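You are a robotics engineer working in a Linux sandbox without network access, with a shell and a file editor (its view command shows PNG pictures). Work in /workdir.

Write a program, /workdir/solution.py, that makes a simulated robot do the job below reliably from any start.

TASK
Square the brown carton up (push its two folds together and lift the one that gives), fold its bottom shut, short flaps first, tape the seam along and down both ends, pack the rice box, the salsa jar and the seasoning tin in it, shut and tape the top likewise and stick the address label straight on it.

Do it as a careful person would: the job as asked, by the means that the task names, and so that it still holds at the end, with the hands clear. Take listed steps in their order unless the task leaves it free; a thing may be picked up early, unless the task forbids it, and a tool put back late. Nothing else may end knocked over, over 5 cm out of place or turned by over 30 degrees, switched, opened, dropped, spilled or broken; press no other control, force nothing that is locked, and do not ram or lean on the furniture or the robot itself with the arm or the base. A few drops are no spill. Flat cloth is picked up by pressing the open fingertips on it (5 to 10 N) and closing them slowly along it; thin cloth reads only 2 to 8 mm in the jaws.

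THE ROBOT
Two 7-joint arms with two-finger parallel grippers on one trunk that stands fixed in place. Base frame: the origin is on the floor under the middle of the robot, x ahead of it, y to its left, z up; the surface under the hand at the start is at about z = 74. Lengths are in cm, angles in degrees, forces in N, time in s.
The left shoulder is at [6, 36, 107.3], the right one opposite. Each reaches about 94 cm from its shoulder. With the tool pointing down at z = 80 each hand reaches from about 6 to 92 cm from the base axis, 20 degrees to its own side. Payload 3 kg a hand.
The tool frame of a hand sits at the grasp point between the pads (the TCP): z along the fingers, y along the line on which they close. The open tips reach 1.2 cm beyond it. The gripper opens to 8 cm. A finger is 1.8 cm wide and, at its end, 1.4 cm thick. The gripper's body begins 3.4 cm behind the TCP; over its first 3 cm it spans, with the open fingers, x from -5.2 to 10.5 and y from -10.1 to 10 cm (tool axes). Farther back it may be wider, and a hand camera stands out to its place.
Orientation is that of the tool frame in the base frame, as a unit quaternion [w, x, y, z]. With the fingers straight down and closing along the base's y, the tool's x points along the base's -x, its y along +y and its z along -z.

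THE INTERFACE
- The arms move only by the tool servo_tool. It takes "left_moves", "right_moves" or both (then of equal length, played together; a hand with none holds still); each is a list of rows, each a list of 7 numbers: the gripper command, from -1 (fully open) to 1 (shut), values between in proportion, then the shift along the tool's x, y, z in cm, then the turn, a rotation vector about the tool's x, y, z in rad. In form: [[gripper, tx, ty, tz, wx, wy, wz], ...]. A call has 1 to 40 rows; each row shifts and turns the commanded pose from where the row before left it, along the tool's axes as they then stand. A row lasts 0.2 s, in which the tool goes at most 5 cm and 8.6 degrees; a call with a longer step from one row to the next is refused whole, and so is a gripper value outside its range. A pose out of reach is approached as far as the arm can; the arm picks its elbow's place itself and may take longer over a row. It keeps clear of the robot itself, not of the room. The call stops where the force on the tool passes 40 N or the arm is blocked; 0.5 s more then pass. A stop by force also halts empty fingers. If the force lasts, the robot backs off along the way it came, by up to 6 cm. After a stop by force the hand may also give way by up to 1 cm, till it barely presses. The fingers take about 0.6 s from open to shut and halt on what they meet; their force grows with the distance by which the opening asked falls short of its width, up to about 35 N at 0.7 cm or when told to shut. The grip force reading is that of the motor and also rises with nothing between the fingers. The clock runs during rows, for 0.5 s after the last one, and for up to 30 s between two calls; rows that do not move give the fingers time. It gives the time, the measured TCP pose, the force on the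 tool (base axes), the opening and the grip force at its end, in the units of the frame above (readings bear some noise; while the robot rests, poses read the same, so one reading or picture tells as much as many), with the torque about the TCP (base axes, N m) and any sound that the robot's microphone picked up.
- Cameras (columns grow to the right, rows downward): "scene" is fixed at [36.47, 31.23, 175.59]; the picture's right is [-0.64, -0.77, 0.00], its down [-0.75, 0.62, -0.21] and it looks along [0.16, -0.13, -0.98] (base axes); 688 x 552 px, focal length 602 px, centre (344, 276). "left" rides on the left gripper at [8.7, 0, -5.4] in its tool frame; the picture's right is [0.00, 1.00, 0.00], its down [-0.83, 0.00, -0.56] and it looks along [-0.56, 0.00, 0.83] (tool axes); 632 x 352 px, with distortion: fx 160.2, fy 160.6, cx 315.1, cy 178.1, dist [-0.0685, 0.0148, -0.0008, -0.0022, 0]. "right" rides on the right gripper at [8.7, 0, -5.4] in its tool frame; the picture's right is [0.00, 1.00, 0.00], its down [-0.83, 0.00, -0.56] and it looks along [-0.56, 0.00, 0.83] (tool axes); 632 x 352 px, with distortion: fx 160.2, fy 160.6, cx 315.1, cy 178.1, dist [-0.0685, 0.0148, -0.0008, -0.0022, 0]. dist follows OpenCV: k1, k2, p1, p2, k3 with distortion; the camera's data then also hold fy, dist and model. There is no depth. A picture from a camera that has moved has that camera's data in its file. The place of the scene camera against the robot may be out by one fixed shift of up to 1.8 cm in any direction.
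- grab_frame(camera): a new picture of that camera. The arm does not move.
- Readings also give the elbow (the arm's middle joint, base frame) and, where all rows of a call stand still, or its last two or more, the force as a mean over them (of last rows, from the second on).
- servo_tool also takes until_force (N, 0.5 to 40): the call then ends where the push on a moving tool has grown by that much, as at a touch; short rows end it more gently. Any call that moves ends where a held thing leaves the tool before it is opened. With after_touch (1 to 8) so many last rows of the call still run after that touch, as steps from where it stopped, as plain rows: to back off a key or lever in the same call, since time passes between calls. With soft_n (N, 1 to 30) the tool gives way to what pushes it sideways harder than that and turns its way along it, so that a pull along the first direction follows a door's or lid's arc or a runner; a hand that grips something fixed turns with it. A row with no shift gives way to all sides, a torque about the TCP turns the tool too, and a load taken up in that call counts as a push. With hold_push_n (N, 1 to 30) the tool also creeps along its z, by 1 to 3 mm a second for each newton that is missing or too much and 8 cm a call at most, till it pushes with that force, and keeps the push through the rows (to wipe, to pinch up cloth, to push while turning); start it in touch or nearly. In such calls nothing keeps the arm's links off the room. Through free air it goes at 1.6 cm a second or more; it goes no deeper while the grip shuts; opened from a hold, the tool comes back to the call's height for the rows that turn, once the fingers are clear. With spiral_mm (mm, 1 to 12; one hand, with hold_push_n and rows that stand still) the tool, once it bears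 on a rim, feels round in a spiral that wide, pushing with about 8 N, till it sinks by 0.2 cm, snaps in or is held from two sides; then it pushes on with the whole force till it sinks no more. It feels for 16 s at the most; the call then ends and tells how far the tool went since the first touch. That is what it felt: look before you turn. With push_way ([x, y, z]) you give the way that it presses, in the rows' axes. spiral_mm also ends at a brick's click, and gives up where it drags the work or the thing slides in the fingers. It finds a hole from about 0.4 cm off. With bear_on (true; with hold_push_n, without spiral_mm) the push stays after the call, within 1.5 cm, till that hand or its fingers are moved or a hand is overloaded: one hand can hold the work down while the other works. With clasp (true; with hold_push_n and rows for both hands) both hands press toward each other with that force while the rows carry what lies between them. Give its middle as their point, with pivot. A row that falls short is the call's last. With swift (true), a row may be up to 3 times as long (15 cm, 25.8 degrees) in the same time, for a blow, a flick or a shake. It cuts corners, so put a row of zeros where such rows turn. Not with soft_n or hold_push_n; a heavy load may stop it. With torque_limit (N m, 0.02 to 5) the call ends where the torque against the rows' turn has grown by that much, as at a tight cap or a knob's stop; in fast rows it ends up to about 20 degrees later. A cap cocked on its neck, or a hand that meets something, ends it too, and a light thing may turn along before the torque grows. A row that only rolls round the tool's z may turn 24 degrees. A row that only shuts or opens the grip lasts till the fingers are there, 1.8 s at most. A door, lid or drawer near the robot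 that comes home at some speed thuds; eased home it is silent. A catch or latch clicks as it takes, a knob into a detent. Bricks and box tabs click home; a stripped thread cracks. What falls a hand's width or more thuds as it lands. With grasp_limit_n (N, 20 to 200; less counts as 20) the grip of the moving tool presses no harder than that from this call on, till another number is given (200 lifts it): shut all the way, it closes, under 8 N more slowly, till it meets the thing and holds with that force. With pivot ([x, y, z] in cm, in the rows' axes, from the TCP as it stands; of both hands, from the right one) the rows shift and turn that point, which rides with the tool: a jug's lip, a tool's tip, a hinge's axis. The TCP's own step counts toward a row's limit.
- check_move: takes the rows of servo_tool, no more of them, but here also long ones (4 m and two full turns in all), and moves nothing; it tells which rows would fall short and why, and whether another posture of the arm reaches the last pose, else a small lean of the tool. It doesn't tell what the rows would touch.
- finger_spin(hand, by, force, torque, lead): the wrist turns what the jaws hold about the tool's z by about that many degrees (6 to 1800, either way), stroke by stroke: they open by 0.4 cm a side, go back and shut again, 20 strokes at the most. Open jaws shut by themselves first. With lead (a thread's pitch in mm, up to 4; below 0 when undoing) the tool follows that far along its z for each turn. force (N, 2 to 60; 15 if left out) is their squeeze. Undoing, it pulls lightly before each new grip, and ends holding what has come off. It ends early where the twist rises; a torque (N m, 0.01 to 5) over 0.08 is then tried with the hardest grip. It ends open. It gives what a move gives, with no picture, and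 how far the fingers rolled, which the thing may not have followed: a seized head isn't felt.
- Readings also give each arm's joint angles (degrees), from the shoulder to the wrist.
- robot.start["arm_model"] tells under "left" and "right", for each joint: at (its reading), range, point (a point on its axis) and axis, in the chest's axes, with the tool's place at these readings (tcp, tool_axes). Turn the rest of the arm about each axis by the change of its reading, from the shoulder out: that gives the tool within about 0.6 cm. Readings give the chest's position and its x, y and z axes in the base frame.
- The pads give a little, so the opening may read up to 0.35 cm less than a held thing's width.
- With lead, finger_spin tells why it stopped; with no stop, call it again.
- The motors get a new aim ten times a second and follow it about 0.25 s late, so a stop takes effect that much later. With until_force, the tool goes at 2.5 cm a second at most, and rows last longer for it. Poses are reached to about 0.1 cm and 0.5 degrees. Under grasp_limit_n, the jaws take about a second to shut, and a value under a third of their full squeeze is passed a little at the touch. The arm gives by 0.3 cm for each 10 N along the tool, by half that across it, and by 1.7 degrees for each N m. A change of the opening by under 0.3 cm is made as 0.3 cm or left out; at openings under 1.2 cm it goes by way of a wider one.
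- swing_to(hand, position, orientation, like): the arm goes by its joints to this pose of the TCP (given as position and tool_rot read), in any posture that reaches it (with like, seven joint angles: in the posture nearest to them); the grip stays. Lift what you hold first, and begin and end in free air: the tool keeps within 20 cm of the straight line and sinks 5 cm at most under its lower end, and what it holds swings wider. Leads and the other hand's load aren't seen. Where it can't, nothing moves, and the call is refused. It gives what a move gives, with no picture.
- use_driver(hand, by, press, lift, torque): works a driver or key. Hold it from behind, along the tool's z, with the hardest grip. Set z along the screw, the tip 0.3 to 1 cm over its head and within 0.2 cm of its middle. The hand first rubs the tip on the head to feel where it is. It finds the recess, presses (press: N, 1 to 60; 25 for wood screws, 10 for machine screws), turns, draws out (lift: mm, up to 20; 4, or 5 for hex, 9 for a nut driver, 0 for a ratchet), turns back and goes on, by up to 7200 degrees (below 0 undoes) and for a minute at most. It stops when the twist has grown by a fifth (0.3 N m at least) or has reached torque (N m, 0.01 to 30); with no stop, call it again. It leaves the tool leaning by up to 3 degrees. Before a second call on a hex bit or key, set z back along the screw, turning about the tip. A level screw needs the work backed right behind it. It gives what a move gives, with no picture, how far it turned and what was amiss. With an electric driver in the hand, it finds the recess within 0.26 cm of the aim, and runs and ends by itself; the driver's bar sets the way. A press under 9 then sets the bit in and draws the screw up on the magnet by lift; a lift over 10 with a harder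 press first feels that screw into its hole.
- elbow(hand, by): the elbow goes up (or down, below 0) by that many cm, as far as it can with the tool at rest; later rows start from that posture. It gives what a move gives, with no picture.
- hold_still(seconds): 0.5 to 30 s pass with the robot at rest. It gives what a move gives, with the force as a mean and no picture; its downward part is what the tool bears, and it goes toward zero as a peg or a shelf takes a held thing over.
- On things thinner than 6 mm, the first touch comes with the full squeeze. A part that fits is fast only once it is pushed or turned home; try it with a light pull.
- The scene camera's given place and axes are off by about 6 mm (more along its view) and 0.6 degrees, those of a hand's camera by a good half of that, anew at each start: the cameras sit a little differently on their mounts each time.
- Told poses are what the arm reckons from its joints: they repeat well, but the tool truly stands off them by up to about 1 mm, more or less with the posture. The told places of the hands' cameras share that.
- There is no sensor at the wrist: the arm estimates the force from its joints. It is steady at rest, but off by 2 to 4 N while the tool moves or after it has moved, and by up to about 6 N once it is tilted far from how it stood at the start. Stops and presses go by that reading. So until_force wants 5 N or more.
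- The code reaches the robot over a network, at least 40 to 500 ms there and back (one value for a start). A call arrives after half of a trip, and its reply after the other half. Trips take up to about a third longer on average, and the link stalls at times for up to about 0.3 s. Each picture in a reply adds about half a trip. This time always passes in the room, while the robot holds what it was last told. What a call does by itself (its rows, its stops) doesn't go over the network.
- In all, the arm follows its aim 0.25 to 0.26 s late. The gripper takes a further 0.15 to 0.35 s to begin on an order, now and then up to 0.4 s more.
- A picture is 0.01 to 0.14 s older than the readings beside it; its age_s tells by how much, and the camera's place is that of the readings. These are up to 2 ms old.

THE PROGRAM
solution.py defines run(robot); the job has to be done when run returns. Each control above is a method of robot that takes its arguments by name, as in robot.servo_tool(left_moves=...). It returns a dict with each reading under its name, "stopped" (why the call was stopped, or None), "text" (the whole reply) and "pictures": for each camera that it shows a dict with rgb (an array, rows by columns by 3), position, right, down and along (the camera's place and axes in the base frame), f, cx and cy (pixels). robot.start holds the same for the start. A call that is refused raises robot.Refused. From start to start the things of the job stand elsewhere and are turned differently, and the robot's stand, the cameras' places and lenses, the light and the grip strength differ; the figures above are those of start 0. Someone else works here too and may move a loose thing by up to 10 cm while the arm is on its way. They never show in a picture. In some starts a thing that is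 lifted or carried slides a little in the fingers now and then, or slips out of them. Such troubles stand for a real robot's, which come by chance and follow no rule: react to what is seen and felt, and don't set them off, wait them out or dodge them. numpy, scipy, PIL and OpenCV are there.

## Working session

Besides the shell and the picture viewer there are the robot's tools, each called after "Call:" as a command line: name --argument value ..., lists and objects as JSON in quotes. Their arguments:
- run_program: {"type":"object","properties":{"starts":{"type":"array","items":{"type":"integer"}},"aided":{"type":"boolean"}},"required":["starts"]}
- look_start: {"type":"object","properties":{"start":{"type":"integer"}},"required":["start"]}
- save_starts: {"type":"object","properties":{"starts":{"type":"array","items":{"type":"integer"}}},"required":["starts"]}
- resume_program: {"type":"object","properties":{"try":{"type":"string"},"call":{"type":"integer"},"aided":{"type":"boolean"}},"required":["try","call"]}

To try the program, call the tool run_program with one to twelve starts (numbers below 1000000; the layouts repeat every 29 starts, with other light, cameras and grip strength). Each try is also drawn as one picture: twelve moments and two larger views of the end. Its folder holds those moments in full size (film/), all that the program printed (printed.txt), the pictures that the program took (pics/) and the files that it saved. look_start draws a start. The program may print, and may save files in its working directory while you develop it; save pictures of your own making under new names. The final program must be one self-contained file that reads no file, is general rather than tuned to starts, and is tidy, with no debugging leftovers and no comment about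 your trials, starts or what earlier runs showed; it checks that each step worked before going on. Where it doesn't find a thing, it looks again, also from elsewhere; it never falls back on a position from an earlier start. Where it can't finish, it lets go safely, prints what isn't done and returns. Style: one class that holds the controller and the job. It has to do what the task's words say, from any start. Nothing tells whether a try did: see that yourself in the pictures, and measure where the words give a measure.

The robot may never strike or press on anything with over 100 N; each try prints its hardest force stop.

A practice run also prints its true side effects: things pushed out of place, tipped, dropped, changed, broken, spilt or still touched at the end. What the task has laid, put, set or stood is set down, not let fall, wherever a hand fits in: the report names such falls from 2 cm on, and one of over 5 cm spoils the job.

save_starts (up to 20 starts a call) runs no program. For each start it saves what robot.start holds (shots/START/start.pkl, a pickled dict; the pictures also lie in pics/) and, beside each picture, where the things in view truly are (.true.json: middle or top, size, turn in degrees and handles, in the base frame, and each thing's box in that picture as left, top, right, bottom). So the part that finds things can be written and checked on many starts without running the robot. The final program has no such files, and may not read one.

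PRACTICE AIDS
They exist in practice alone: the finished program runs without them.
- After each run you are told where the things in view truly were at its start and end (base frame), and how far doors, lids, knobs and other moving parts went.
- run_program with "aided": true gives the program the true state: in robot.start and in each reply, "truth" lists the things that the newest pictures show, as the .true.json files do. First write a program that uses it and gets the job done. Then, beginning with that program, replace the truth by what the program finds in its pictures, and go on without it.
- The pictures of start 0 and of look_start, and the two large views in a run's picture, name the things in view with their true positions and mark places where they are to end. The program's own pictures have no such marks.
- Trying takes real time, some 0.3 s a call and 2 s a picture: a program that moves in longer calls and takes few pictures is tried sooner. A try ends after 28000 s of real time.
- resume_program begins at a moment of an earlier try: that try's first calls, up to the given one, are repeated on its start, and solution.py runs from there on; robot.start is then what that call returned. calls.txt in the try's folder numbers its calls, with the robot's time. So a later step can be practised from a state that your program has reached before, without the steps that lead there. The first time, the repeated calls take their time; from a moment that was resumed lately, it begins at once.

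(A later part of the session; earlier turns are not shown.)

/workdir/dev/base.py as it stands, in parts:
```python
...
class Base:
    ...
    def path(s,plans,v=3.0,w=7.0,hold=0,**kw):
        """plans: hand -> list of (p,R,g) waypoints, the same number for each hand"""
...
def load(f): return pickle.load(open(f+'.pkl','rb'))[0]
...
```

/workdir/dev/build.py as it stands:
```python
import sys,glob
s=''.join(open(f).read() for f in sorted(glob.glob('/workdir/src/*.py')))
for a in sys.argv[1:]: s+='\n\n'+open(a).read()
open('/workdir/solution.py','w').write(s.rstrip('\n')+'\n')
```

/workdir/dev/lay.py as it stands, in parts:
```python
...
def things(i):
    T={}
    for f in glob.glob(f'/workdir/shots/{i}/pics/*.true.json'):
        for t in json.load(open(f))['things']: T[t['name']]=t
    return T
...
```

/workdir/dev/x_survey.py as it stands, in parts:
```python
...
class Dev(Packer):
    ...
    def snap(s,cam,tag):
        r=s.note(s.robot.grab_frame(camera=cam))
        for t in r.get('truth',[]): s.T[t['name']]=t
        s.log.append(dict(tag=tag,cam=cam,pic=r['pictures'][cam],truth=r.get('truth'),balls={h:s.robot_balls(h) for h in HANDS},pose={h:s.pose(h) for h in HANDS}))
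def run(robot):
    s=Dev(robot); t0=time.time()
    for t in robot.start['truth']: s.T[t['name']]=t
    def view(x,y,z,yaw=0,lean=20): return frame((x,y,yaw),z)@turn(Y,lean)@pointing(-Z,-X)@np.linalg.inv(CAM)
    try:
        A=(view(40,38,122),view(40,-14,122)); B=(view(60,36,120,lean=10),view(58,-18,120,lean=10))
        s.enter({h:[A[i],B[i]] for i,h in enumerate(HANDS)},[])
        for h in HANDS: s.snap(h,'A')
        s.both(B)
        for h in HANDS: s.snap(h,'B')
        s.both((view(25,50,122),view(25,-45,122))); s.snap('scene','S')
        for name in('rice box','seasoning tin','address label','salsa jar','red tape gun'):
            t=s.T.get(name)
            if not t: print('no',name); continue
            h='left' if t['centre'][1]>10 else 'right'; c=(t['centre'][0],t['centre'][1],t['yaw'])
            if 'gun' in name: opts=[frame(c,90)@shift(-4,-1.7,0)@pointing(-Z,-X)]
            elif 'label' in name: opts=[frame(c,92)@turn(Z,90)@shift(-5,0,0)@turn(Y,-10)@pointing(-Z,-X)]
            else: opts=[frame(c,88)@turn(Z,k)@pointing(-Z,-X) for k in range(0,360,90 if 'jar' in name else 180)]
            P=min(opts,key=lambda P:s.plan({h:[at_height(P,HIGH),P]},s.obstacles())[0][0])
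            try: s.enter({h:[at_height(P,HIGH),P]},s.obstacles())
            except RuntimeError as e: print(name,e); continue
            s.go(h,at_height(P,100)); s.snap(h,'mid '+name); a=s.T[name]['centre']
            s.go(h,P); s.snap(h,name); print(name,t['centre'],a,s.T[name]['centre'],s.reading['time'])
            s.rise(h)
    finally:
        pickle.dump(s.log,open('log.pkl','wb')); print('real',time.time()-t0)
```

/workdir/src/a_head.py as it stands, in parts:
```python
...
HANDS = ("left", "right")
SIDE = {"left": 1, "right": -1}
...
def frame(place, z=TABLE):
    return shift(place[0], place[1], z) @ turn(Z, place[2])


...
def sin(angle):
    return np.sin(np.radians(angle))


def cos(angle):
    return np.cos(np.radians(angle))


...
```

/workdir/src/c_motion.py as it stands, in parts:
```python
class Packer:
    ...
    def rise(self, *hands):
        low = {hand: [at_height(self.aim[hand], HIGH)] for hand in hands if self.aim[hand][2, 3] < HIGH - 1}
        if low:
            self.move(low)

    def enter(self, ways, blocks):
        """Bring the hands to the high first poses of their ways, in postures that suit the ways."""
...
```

Call:
run_program --starts '[1,2,13,15]' --aided true

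```text
start 1: the program ran to its end; ended at 51 s after 39 calls; force stops 0; side effects: none; picture: runs/043_start1/film.png
truly, at the start (base frame, cm): rice box middle [46.9, 48.3, 77.6], turned 131.0 degrees; brown carton inside top [41.6, 17.4, 82.3], turned -10.0 degrees; salsa jar middle [30.0, 1.6, 77.5], turned -140.0 degrees; seasoning tin middle [38.2, 55.1, 77.7], turned -91.0 degrees; address label middle [61.8, 52.5, 81.5], turned -94.0 degrees; brown carton left top flap middle [40.4, 31.0, 74.8], turned to 0.0 degrees (shut 90.0, open 0.0); brown carton front top flap middle [44.0, 30.7, 74.2], turned to 0.0 degrees (shut 90.0, open 0.0); brown carton back bottom flap middle [56.5, 10.0, 75.1], turned to 0.0 degrees (shut 90.0, open 0.0); brown carton front bottom flap middle [40.8, 12.8, 74.2], turned to 0.0 degrees (shut 90.0, open 0.0); brown carton left bottom flap middle [37.4, 13.8, 74.8], turned to 0.0 degrees (shut 90.0, open 0.0); brown carton left wall middle [38.9, 22.4, 74.8], turned to 2.0 degrees (shut 90.0, open 0.0); brown carton back wall middle [58.1, 19.0, 75.1], turned to 178.0 degrees (shut 90.0, open 0.0); red tape gun middle [54.2, -11.0, 76.9], turned 21.0 degrees; brown carton back top flap middle [59.7, 27.9, 75.1], turned to 0.0 degrees (shut 90.0, open 0.0); label feeder middle [64.4, 52.3, 77.7], turned -94.0 degrees; leaflet middle [83.3, 19.6, 87.3], turned -93.0 degrees
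truly, at the end (base frame, cm): brown carton middle [42.4, 21.8, 74.2], turned -10.0 degrees; rice box middle [46.9, 48.3, 77.6], turned 131.0 degrees; brown carton inside top [41.6, 17.4, 82.3], turned -10.0 degrees; salsa jar middle [30.0, 1.6, 77.5], turned -140.0 degrees; seasoning tin middle [38.2, 55.1, 77.7], turned -91.0 degrees; address label middle [61.8, 52.5, 81.5], turned -94.0 degrees; label feeder middle [64.4, 52.3, 77.7], turned -94.0 degrees; red tape gun middle [54.2, -11.0, 76.9], turned 21.0 degrees; brown carton back bottom flap middle [56.5, 10.0, 75.1], turned to 0.0 degrees (shut 90.0, open 0.0); brown carton back top flap middle [59.7, 27.9, 75.1], turned to 0.0 degrees (shut 90.0, open 0.0); brown carton front top flap middle [44.0, 30.7, 74.2], turned to 0.0 degrees (shut 90.0, open 0.0); brown carton right top flap middle [63.1, 26.9, 74.5], turned to -0.0 degrees (shut 90.0, open 0.0); brown carton left top flap middle [40.4, 31.0, 74.8], turned to 0.0 degrees (shut 90.0, open 0.0)
truly, parts that move: brown carton left top flap turns from 90 (shut) to 0 (open) degrees: 0 at the start, 0 to 0 on the way, 0 at the end; brown carton front top flap turns from 90 (shut) to 0 (open) degrees: 0 at the start, 0 to 0 on the way, 0 at the end; brown carton back bottom flap turns from 90 (shut) to 0 (open) degrees: 0 at the start, 0 to 0 on the way, 0 at the end; brown carton front bottom flap turns from 90 (shut) to 0 (open) degrees: 0 at the start, 0 to 0 on the way, 0 at the end; brown carton left bottom flap turns from 90 (shut) to 0 (open) degrees: 0 at the start, 0 to 0 on the way, 0 at the end; brown carton left wall turns from 90 (shut) to 0 (open) degrees: 2 at the start, 2 to 2 on the way, 2 at the end; brown carton back wall turns from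 90 (shut) to 0 (open) degrees: 178 at the start, 178 to 178 on the way, 178 at the end; brown carton back top flap turns from 90 (shut) to 0 (open) degrees: 0 at the start, 0 to 0 on the way, 0 at the end
rice box [46.9, 48.3, 77.6] [46.9, 48.3, 77.6] [46.9, 48.3, 77.6] 16.7
seasoning tin [38.2, 55.1, 77.7] [38.2, 55.1, 77.7] [38.2, 55.1, 77.7] 23.6
address label [61.8, 52.5, 81.5] [61.8, 52.5, 81.5] [61.8, 52.5, 81.5] 31.6
salsa jar [30.0, 1.6, 77.5] [30.0, 1.6, 77.5] [30.0, 1.6, 77.5] 39.8
red tape gun [54.2, -11.0, 76.9] [54.2, -11.0, 76.9] [54.2, -11.0, 76.9] 48.6
real 36.971343755722046

start 2: the program ran to its end; ended at 51 s after 39 calls; force stops 0; side effects: none; picture: runs/043_start2/film.png
truly, at the start (base frame, cm): rice box middle [58.7, 42.4, 77.6], turned 132.0 degrees; brown carton inside top [62.1, 18.0, 82.3], turned -80.0 degrees; salsa jar middle [55.0, -15.5, 77.5], turned -105.0 degrees; seasoning tin middle [74.2, 39.7, 77.7], turned 30.0 degrees; address label middle [75.3, 52.1, 81.5], turned -96.0 degrees; brown carton back bottom flap middle [60.4, 1.5, 75.1], turned to 0.0 degrees (shut 90.0, open 0.0); brown carton back wall middle [69.3, 3.1, 75.1], turned to 178.0 degrees (shut 90.0, open 0.0); brown carton left bottom flap middle [57.3, 20.7, 74.8], turned to 0.0 degrees (shut 90.0, open 0.0); brown carton front bottom flap middle [57.5, 17.2, 74.2], turned to 0.0 degrees (shut 90.0, open 0.0); brown carton back top flap middle [78.3, 4.7, 75.1], turned to 0.0 degrees (shut 90.0, open 0.0); brown carton left wall middle [65.9, 22.3, 74.8], turned to 2.0 degrees (shut 90.0, open 0.0); brown carton front top flap middle [75.5, 20.5, 74.2], turned to 0.0 degrees (shut 90.0, open 0.0)
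truly, at the end (base frame, cm): brown carton middle [66.5, 18.8, 74.2], turned -80.0 degrees; rice box middle [58.7, 42.4, 77.6], turned 132.0 degrees; brown carton inside top [62.1, 18.0, 82.3], turned -80.0 degrees; salsa jar middle [55.0, -15.5, 77.5], turned -105.0 degrees; seasoning tin middle [74.2, 39.7, 77.7], turned 30.0 degrees; address label middle [75.3, 52.1, 81.5], turned -96.0 degrees; label feeder middle [77.9, 51.8, 77.7], turned -96.0 degrees; red tape gun middle [82.8, -23.1, 76.9], turned 10.0 degrees; brown carton right wall middle [70.0, -0.4, 74.5], turned to 2.0 degrees (shut 90.0, open 0.0)
truly, parts that move: brown carton back bottom flap turns from 90 (shut) to 0 (open) degrees: 0 at the start, 0 to 0 on the way, 0 at the end; brown carton back wall turns from 90 (shut) to 0 (open) degrees: 178 at the start, 178 to 178 on the way, 178 at the end; brown carton left bottom flap turns from 90 (shut) to 0 (open) degrees: 0 at the start, 0 to 0 on the way, 0 at the end; brown carton front bottom flap turns from 90 (shut) to 0 (open) degrees: 0 at the start, 0 to 0 on the way, 0 at the end; brown carton back top flap turns from 90 (shut) to 0 (open) degrees: 0 at the start, 0 to 0 on the way, 0 at the end; brown carton left wall turns from 90 (shut) to 0 (open) degrees: 2 at the start, 2 to 2 on the way, 2 at the end; brown carton front top flap turns from 90 (shut) to 0 (open) degrees: 0 at the start, 0 to 0 on the way, 0 at the end; brown carton left top flap turns from 90 (shut) to 0 (open) degrees: 0 at the start, 0 to 0 on the way, 0 at the end
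rice box [58.7, 42.4, 77.6] [58.7, 42.4, 77.6] [58.7, 42.4, 77.6] 16.0
seasoning tin [74.2, 39.7, 77.7] [74.2, 39.7, 77.7] [74.2, 39.7, 77.7] 24.5
address label [75.3, 52.1, 81.5] [75.3, 52.1, 81.5] [75.3, 52.1, 81.5] 33.6
salsa jar [55.0, -15.5, 77.5] [55.0, -15.5, 77.5] [55.0, -15.5, 77.5] 41.6
red tape gun [82.8, -23.1, 76.9] [82.8, -23.1, 76.9] [82.8, -23.1, 76.9] 49.0
real 36.18591547012329

start 13: the program ran to its end; ended at 63 s after 39 calls; force stops 0; side effects: none; picture: runs/043_start13/film.png
truly, at the start (base frame, cm): rice box middle [56.8, 45.2, 77.6], turned 117.0 degrees; brown carton inside top [55.4, 22.5, 82.3], turned -77.0 degrees; salsa jar middle [44.3, -15.1, 77.5], turned -62.0 degrees; seasoning tin middle [44.1, 10.1, 77.7], turned -101.0 degrees; address label middle [70.8, 49.4, 81.5], turned -112.0 degrees; brown carton back bottom flap middle [54.3, 5.8, 75.1], turned to 0.0 degrees (shut 90.0, open 0.0); brown carton back wall middle [63.3, 7.8, 75.1], turned to 178.0 degrees (shut 90.0, open 0.0); red tape gun middle [64.8, -18.0, 76.9], turned 1.0 degrees; brown carton left bottom flap middle [50.4, 24.9, 74.8], turned to 0.0 degrees (shut 90.0, open 0.0); brown carton back top flap middle [72.2, 9.9, 75.1], turned to 0.0 degrees (shut 90.0, open 0.0); brown carton left wall middle [58.9, 26.9, 74.8], turned to 2.0 degrees (shut 90.0, open 0.0); label feeder middle [73.2, 48.4, 77.7], turned -112.0 degrees; brown carton front bottom flap middle [50.8, 21.4, 74.2], turned to 0.0 degrees (shut 90.0, open 0.0); brown carton left top flap middle [67.5, 28.8, 74.8], turned to 0.0 degrees (shut 90.0, open 0.0); brown carton front top flap middle [68.6, 25.5, 74.2], turned to 0.0 degrees (shut 90.0, open 0.0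)
truly, at the end (base frame, cm): brown carton middle [59.7, 23.4, 74.2], turned -77.0 degrees; rice box middle [56.8, 45.2, 77.6], turned 117.0 degrees; brown carton inside top [55.4, 22.5, 82.3], turned -77.0 degrees; salsa jar middle [44.3, -15.1, 77.5], turned -62.0 degrees; seasoning tin middle [44.1, 10.1, 77.7], turned -101.0 degrees; address label middle [70.8, 49.4, 81.5], turned -112.0 degrees; label feeder middle [73.2, 48.4, 77.7], turned -112.0 degrees; red tape gun middle [64.8, -18.0, 76.9], turned 1.0 degrees; brown carton left top flap middle [67.5, 28.8, 74.8], turned to 0.0 degrees (shut 90.0, open 0.0); brown carton left wall middle [58.9, 26.9, 74.8], turned to 2.0 degrees (shut 90.0, open 0.0); brown carton back bottom flap middle [54.3, 5.8, 75.1], turned to 0.0 degrees (shut 90.0, open 0.0); brown carton front top flap middle [68.6, 25.5, 74.2], turned to 0.0 degrees (shut 90.0, open 0.0); brown carton back wall middle [63.3, 7.8, 75.1], turned to 178.0 degrees (shut 90.0, open 0.0)
truly, parts that move: brown carton back bottom flap turns from 90 (shut) to 0 (open) degrees: 0 at the start, 0 to 0 on the way, 0 at the end; brown carton back wall turns from 90 (shut) to 0 (open) degrees: 178 at the start, 178 to 178 on the way, 178 at the end; brown carton left bottom flap turns from 90 (shut) to 0 (open) degrees: 0 at the start, 0 to 0 on the way, 0 at the end; brown carton back top flap turns from 90 (shut) to 0 (open) degrees: 0 at the start, 0 to 0 on the way, 0 at the end; brown carton left wall turns from 90 (shut) to 0 (open) degrees: 2 at the start, 2 to 2 on the way, 2 at the end; brown carton front bottom flap turns from 90 (shut) to 0 (open) degrees: 0 at the start, 0 to 0 on the way, 0 at the end; brown carton left top flap turns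 from 90 (shut) to 0 (open) degrees: 0 at the start, 0 to 0 on the way, 0 at the end; brown carton front top flap turns from 90 (shut) to 0 (open) degrees: 0 at the start, 0 to 0 on the way, 0 at the end
rice box [56.8, 45.2, 77.6] [56.8, 45.2, 77.6] [56.8, 45.2, 77.6] 19.1
seasoning tin [44.1, 10.1, 77.7] [44.1, 10.1, 77.7] [44.1, 10.1, 77.7] 29.2
address label [70.8, 49.4, 81.5] [70.8, 49.4, 81.5] [70.8, 49.4, 81.5] 40.9
salsa jar [44.3, -15.1, 77.5] [44.3, -15.1, 77.5] [44.3, -15.1, 77.5] 50.7
red tape gun [64.8, -18.0, 76.9] [64.8, -18.0, 76.9] [64.8, -18.0, 76.9] 60.4
real 43.797927141189575

start 15: the program ran to its end; ended at 28 s after 21 calls; force stops 0; side effects: none; picture: runs/043_start15/film.png
truly, at the start (base frame, cm): rice box middle [83.7, 5.5, 77.6], turned -152.0 degrees; brown carton inside top [61.9, -20.1, 82.3], turned -116.0 degrees; salsa jar middle [33.9, -43.3, 77.5], turned -112.0 degrees; seasoning tin middle [84.8, -29.3, 77.7], turned -70.0 degrees; address label middle [89.6, -13.5, 81.5], turned -98.0 degrees; brown carton back bottom flap middle [50.7, -32.4, 75.1], turned to 0.0 degrees (shut 90.0, open 0.0); brown carton left bottom flap middle [59.6, -15.1, 74.8], turned to 0.0 degrees (shut 90.0, open 0.0); brown carton front bottom flap middle [57.7, -18.1, 74.2], turned to 0.0 degrees (shut 90.0, open 0.0); brown carton back wall middle [58.8, -36.5, 75.1], turned to 178.0 degrees (shut 90.0, open 0.0); brown carton left wall middle [67.5, -19.0, 74.8], turned to 2.0 degrees (shut 90.0, open 0.0)
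truly, at the end (base frame, cm): brown carton middle [65.9, -22.1, 74.2], turned -116.0 degrees; rice box middle [83.7, 5.5, 77.6], turned -152.0 degrees; brown carton inside top [61.9, -20.1, 82.3], turned -116.0 degrees; salsa jar middle [33.9, -43.3, 77.5], turned -112.0 degrees; seasoning tin middle [84.8, -29.3, 77.7], turned -70.0 degrees; address label middle [89.6, -13.5, 81.5], turned -98.0 degrees; red tape gun middle [39.0, -63.6, 76.9], turned -12.0 degrees
truly, parts that move: brown carton back bottom flap turns from 90 (shut) to 0 (open) degrees: 0 at the start, 0 to 0 on the way, 0 at the end; brown carton left bottom flap turns from 90 (shut) to 0 (open) degrees: 0 at the start, 0 to 0 on the way, 0 at the end; brown carton front bottom flap turns from 90 (shut) to 0 (open) degrees: 0 at the start, 0 to 0 on the way, 0 at the end; brown carton back wall turns from 90 (shut) to 0 (open) degrees: 178 at the start, 178 to 178 on the way, 178 at the end; brown carton left wall turns from 90 (shut) to 0 (open) degrees: 2 at the start, 2 to 2 on the way, 2 at the end; brown carton left top flap turns from 90 (shut) to 0 (open) degrees: 0 at the start, 0 to 0 on the way, 0 at the end; brown carton front top flap turns from 90 (shut) to 0 (open) degrees: 0 at the start, 0 to 0 on the way, 0 at the end; brown carton back top flap turns from 90 (shut) to 0 (open) degrees: 0 at the start, 0 to 0 on the way, 0 at the end
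rice box it is out of reach
seasoning tin it is out of reach
address label it is out of reach
salsa jar [33.9, -43.3, 77.5] [33.9, -43.3, 77.5] [33.9, -43.3, 77.5] 16.1
red tape gun [39.0, -63.6, 76.9] [39.0, -63.6, 76.9] [39.0, -63.6, 76.9] 25.8
real 21.045244932174683
```

```bash
cd /workdir; ls runs/043_start1 runs/043_start1/* | head -60; du -sh runs/043_start1
```

```text
runs/043_start1/calls.txt
runs/043_start1/film.png
runs/043_start1/log.pkl
runs/043_start1/printed.txt
runs/043_start1/solution.py

runs/043_start1:
calls.txt
film
film.png
log.pkl
pics
printed.txt
solution.py

runs/043_start1/film:
00_0s.png
01_7s.png
02_11s.png
03_11s.png
04_17s.png
05_22s.png
06_29s.png
07_37s.png
08_42s.png
09_42s.png
10_47s.png
11_51s.png

runs/043_start1/pics:
000_left.json
000_left.png
000_right.json
000_right.png
000_scene.json
000_scene.png
003_left.json
003_left.png
004_right.json
004_right.png
007_left.json
007_left.png
008_right.json
008_right.png
010_scene.json
010_scene.png
013_left.json
013_left.png
016_left.json
016_left.png
021_left.json
021_left.png
023_left.json
023_left.png
028_left.json
028_left.png
030_left.json
030_left.png
035_right.json
035_right.png
19M	runs/043_start1
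```

```bash
cd /workdir; cat dev/mont.py; python dev/mont.py /tmp/m.png 3 1.0 runs/043_start1/pics/00[3478]_*.png runs/043_start1/pics/01[36]_left.png runs/043_start1/pics/02[138]_left.png runs/043_start1/pics/030_left.png runs/043_start1/pics/03[57]_right.png; ls runs/043_start1/pics/*.png | tail -8
```

```text
import sys,cv2,numpy as np
# usage: mont.py out cols scale files[:x0,y0,x1,y1]...
out,cols,sc=sys.argv[1],int(sys.argv[2]),float(sys.argv[3]); ims=[]
for a in sys.argv[4:]:
    f,*c=a.split(':'); im=cv2.imread(f)
    if im is None: print('missing',f); continue
    if c: x0,y0,x1,y1=map(int,c[0].split(',')); im=im[y0:y1,x0:x1]
    im=cv2.resize(im,None,fx=sc,fy=sc,interpolation=cv2.INTER_CUBIC if sc>1 else cv2.INTER_AREA)
    cv2.putText(im,f.split('/')[-1][:-4],(3,13),0,0.45,(0,255,255),1); ims.append(im)
H=max(i.shape[0] for i in ims); W=max(i.shape[1] for i in ims)
ims=[np.pad(i,((0,H-i.shape[0]),(0,W-i.shape[1]),(0,0))) for i in ims]
while len(ims)%cols: ims.append(ims[0]*0)
cv2.imwrite(out,np.vstack([np.hstack(ims[i:i+cols]) for i in range(0,len(ims),cols)]))
runs/043_start1/pics/021_left.png
runs/043_start1/pics/023_left.png
runs/043_start1/pics/028_left.png
runs/043_start1/pics/030_left.png
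runs/043_start1/pics/035_right.png
runs/043_start1/pics/037_right.png
runs/043_start1/pics/042_right.png
runs/043_start1/pics/045_right.png
```

View /tmp/m.png

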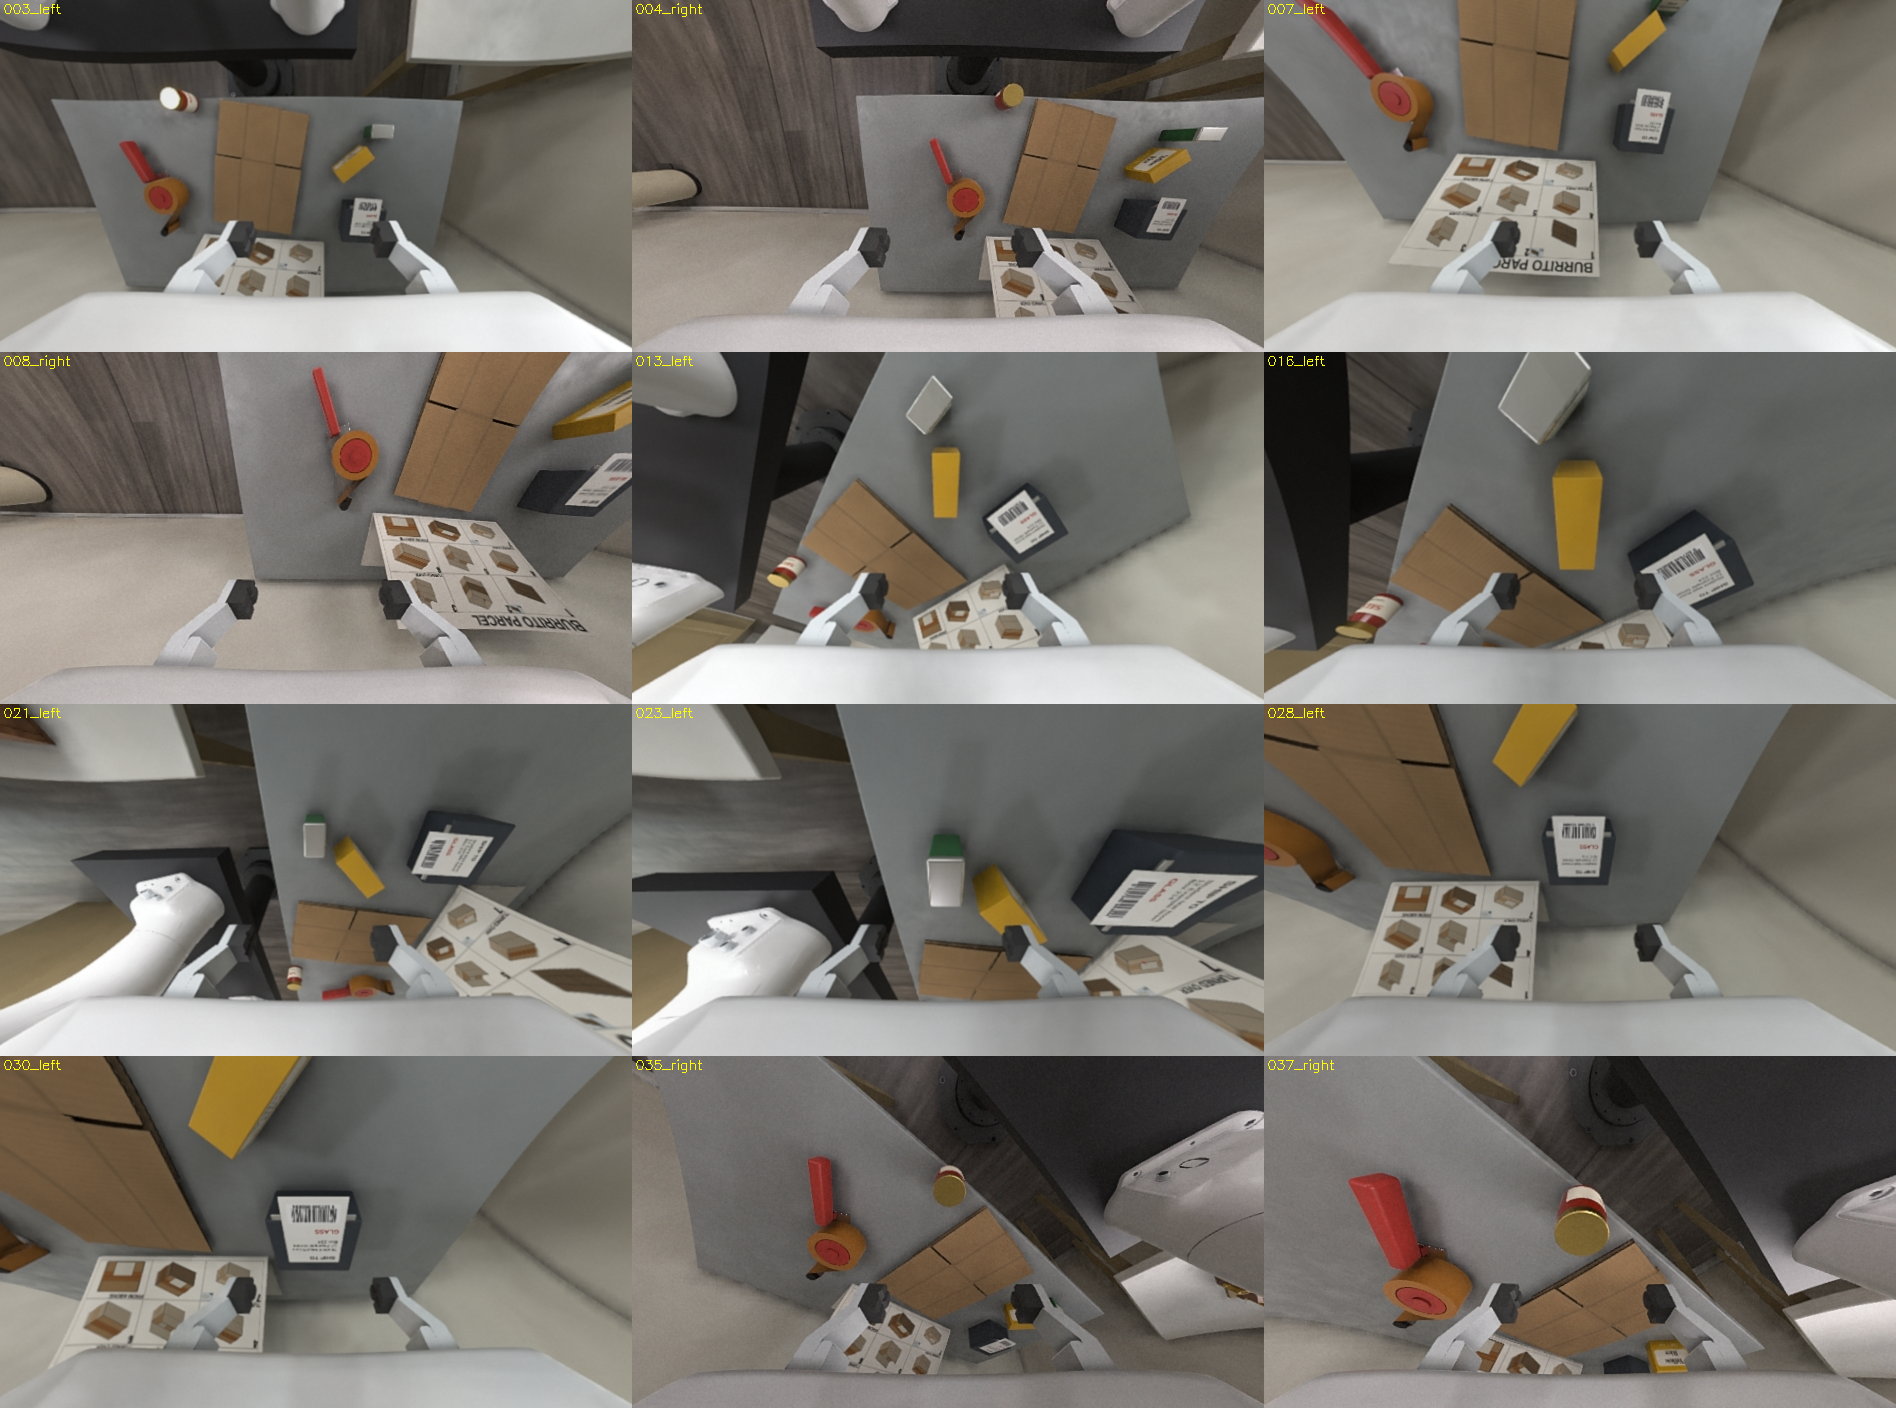

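```bash
cd /workdir; python - <<'E'
import pickle,cv2,numpy as np
rows=[]
for s in (2,13,15):
    L=pickle.load(open(f'runs/043_start{s}/log.pkl','rb'))
    ims=[]
    for tag in ('A','S','seasoning tin','salsa jar'):
        for e in L:
            if e['tag']==tag:
                im=e['pic']['rgb'][:,:,::-1]
                if tag=='S': im=cv2.resize(im,(439,352))
                else: im=im[:,90:540]
                ims.append(im)
    im=np.hstack(ims); rows.append(np.pad(im,((0,0),(0,2239-im.shape[1]),(0,0))))
cv2.imwrite('/tmp/m.png',cv2.resize(np.vstack(rows),None,fx=.85,fy=.85,interpolation=cv2.INTER_AREA))
print(L[0]['pic'].keys())
E
```

```text
dict_keys(['position', 'right', 'down', 'along', 'f', 'cx', 'cy', 'fy', 'dist', 'model', 'age_s', 'rgb'])
```

View /tmp/m.png

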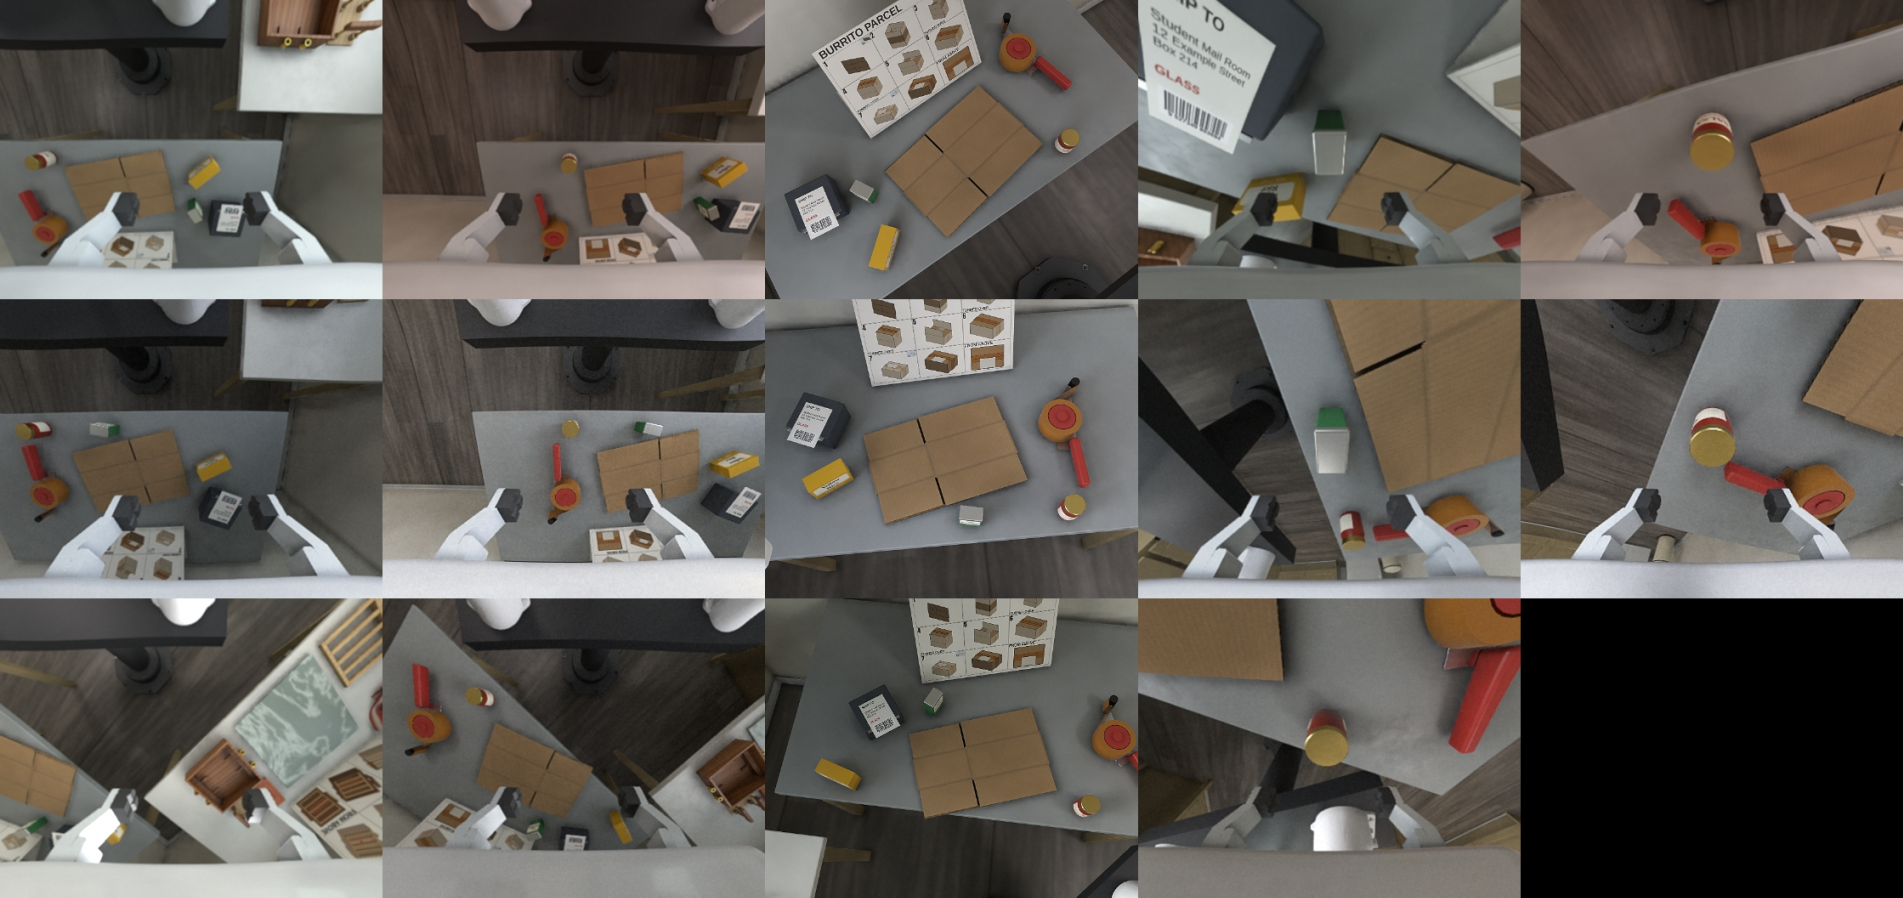

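```bash
cd /workdir; python dev/lay.py | grep -v '\[\]$'; python - <<'E'
import sys; sys.path.insert(0,'dev')
from lay import *
T=things(1)
for n in ('leaflet','label feeder','address label','brown carton'): print(T[n])
print([i for i in range(29) if 'leaflet' not in things(i)])
E
```

```text
2 [] ['red tape gun']
7 [] ['red tape gun']
9 [('C', [46.0, 12.0], -6.0)] ['red tape gun']
12 [('C', [64.0, 24.0], 96.0)] ['red tape gun']
14 [('C', [45.0, 10.0], -6.0)] ['red tape gun']
15 [] ['red tape gun']
19 [('C', [61.0, 8.0], 26.0)] ['red tape gun']
23 [] ['red tape gun']
26 [] ['red tape gun']
{'name': 'leaflet', 'centre': [83.3, 19.6, 87.3], 'size': [42.0, 19.3, 26.5], 'yaw': -93.0, 'tilt': 0, 'foot_top_z': [74.0, 100.5], 'box': [181, 223, 317, 297]}
{'name': 'label feeder', 'centre': [64.4, 52.3, 77.7], 'size': [12.0, 11.8, 7.5], 'yaw': -94.0, 'tilt': 0, 'foot_top_z': [74.0, 81.5], 'box': [332, 193, 385, 239]}
{'name': 'address label', 'centre': [61.8, 52.5, 81.5], 'size': [7.6, 11.4, 0.0], 'yaw': -94.0, 'tilt': 0, 'foot_top_z': [81.4, 81.6], 'box': [344, 202, 382, 234]}Traceback (most recent call last):
  File "<stdin>", line 4, in <module>
KeyError: 'brown carton'
```

View /tmp/lay.png

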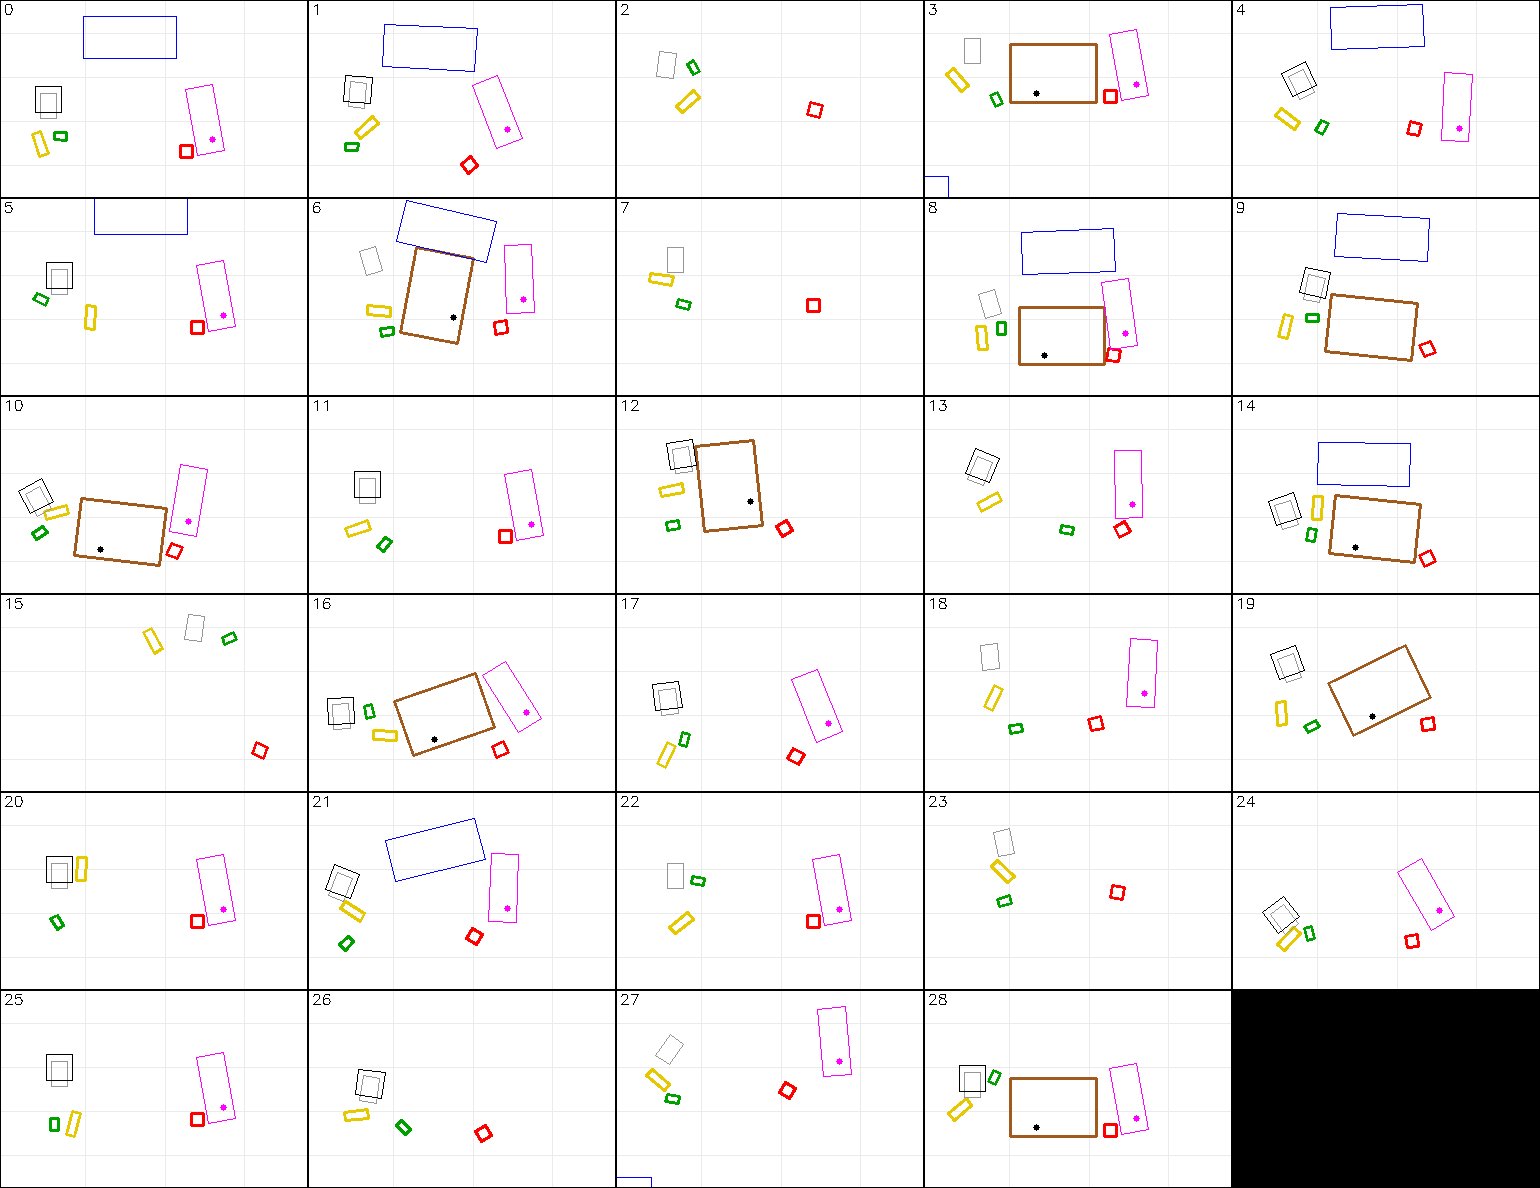

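```bash
cd /workdir; python - <<'E'
s=open('dev/x_survey.py').read()
a=s.index("        A=(view(40"); b=s.index("        for name in(")
s=s[:a]+'''        S=(view(25,50,122),view(25,-45,122))
        s.enter({h:[S[i]] for i,h in enumerate(HANDS)},[]); s.snap('scene','S')
        for h in HANDS: s.snap(h,'S')
        t=s.T.get('brown carton'); c=np.array(t['centre'][:2])+8*np.array([cos(t['yaw']),sin(t['yaw'])]) if t else (55,12)
        F=frame((c[0],c[1],np.degrees(np.arctan2(c[1],c[0]))/2),0)
        s.enter({h:[F@view(-10,20*SIDE[h],116,lean=10)] for h in HANDS},[])
        for h in HANDS: s.snap(h,'A')
        s.enter({h:[S[i]] for i,h in enumerate(HANDS)},[])
'''+s[b:]
s=s.replace("s.rise(h)","s.rise(h)\n        s.enter({h:[S[i]] for i,h in enumerate(HANDS)},[]); s.snap('scene','E')")
s=s.replace("print(name,t['centre'],a,s.T[name]['centre'],s.reading['time'])","(t['centre']!=s.T[name]['centre']) and print(name,t['centre'],a,s.T[name]['centre'])")
open('dev/x_survey.py','w').write(s)
E
python dev/build.py dev/x_survey.py
```

```text
(no output)
```

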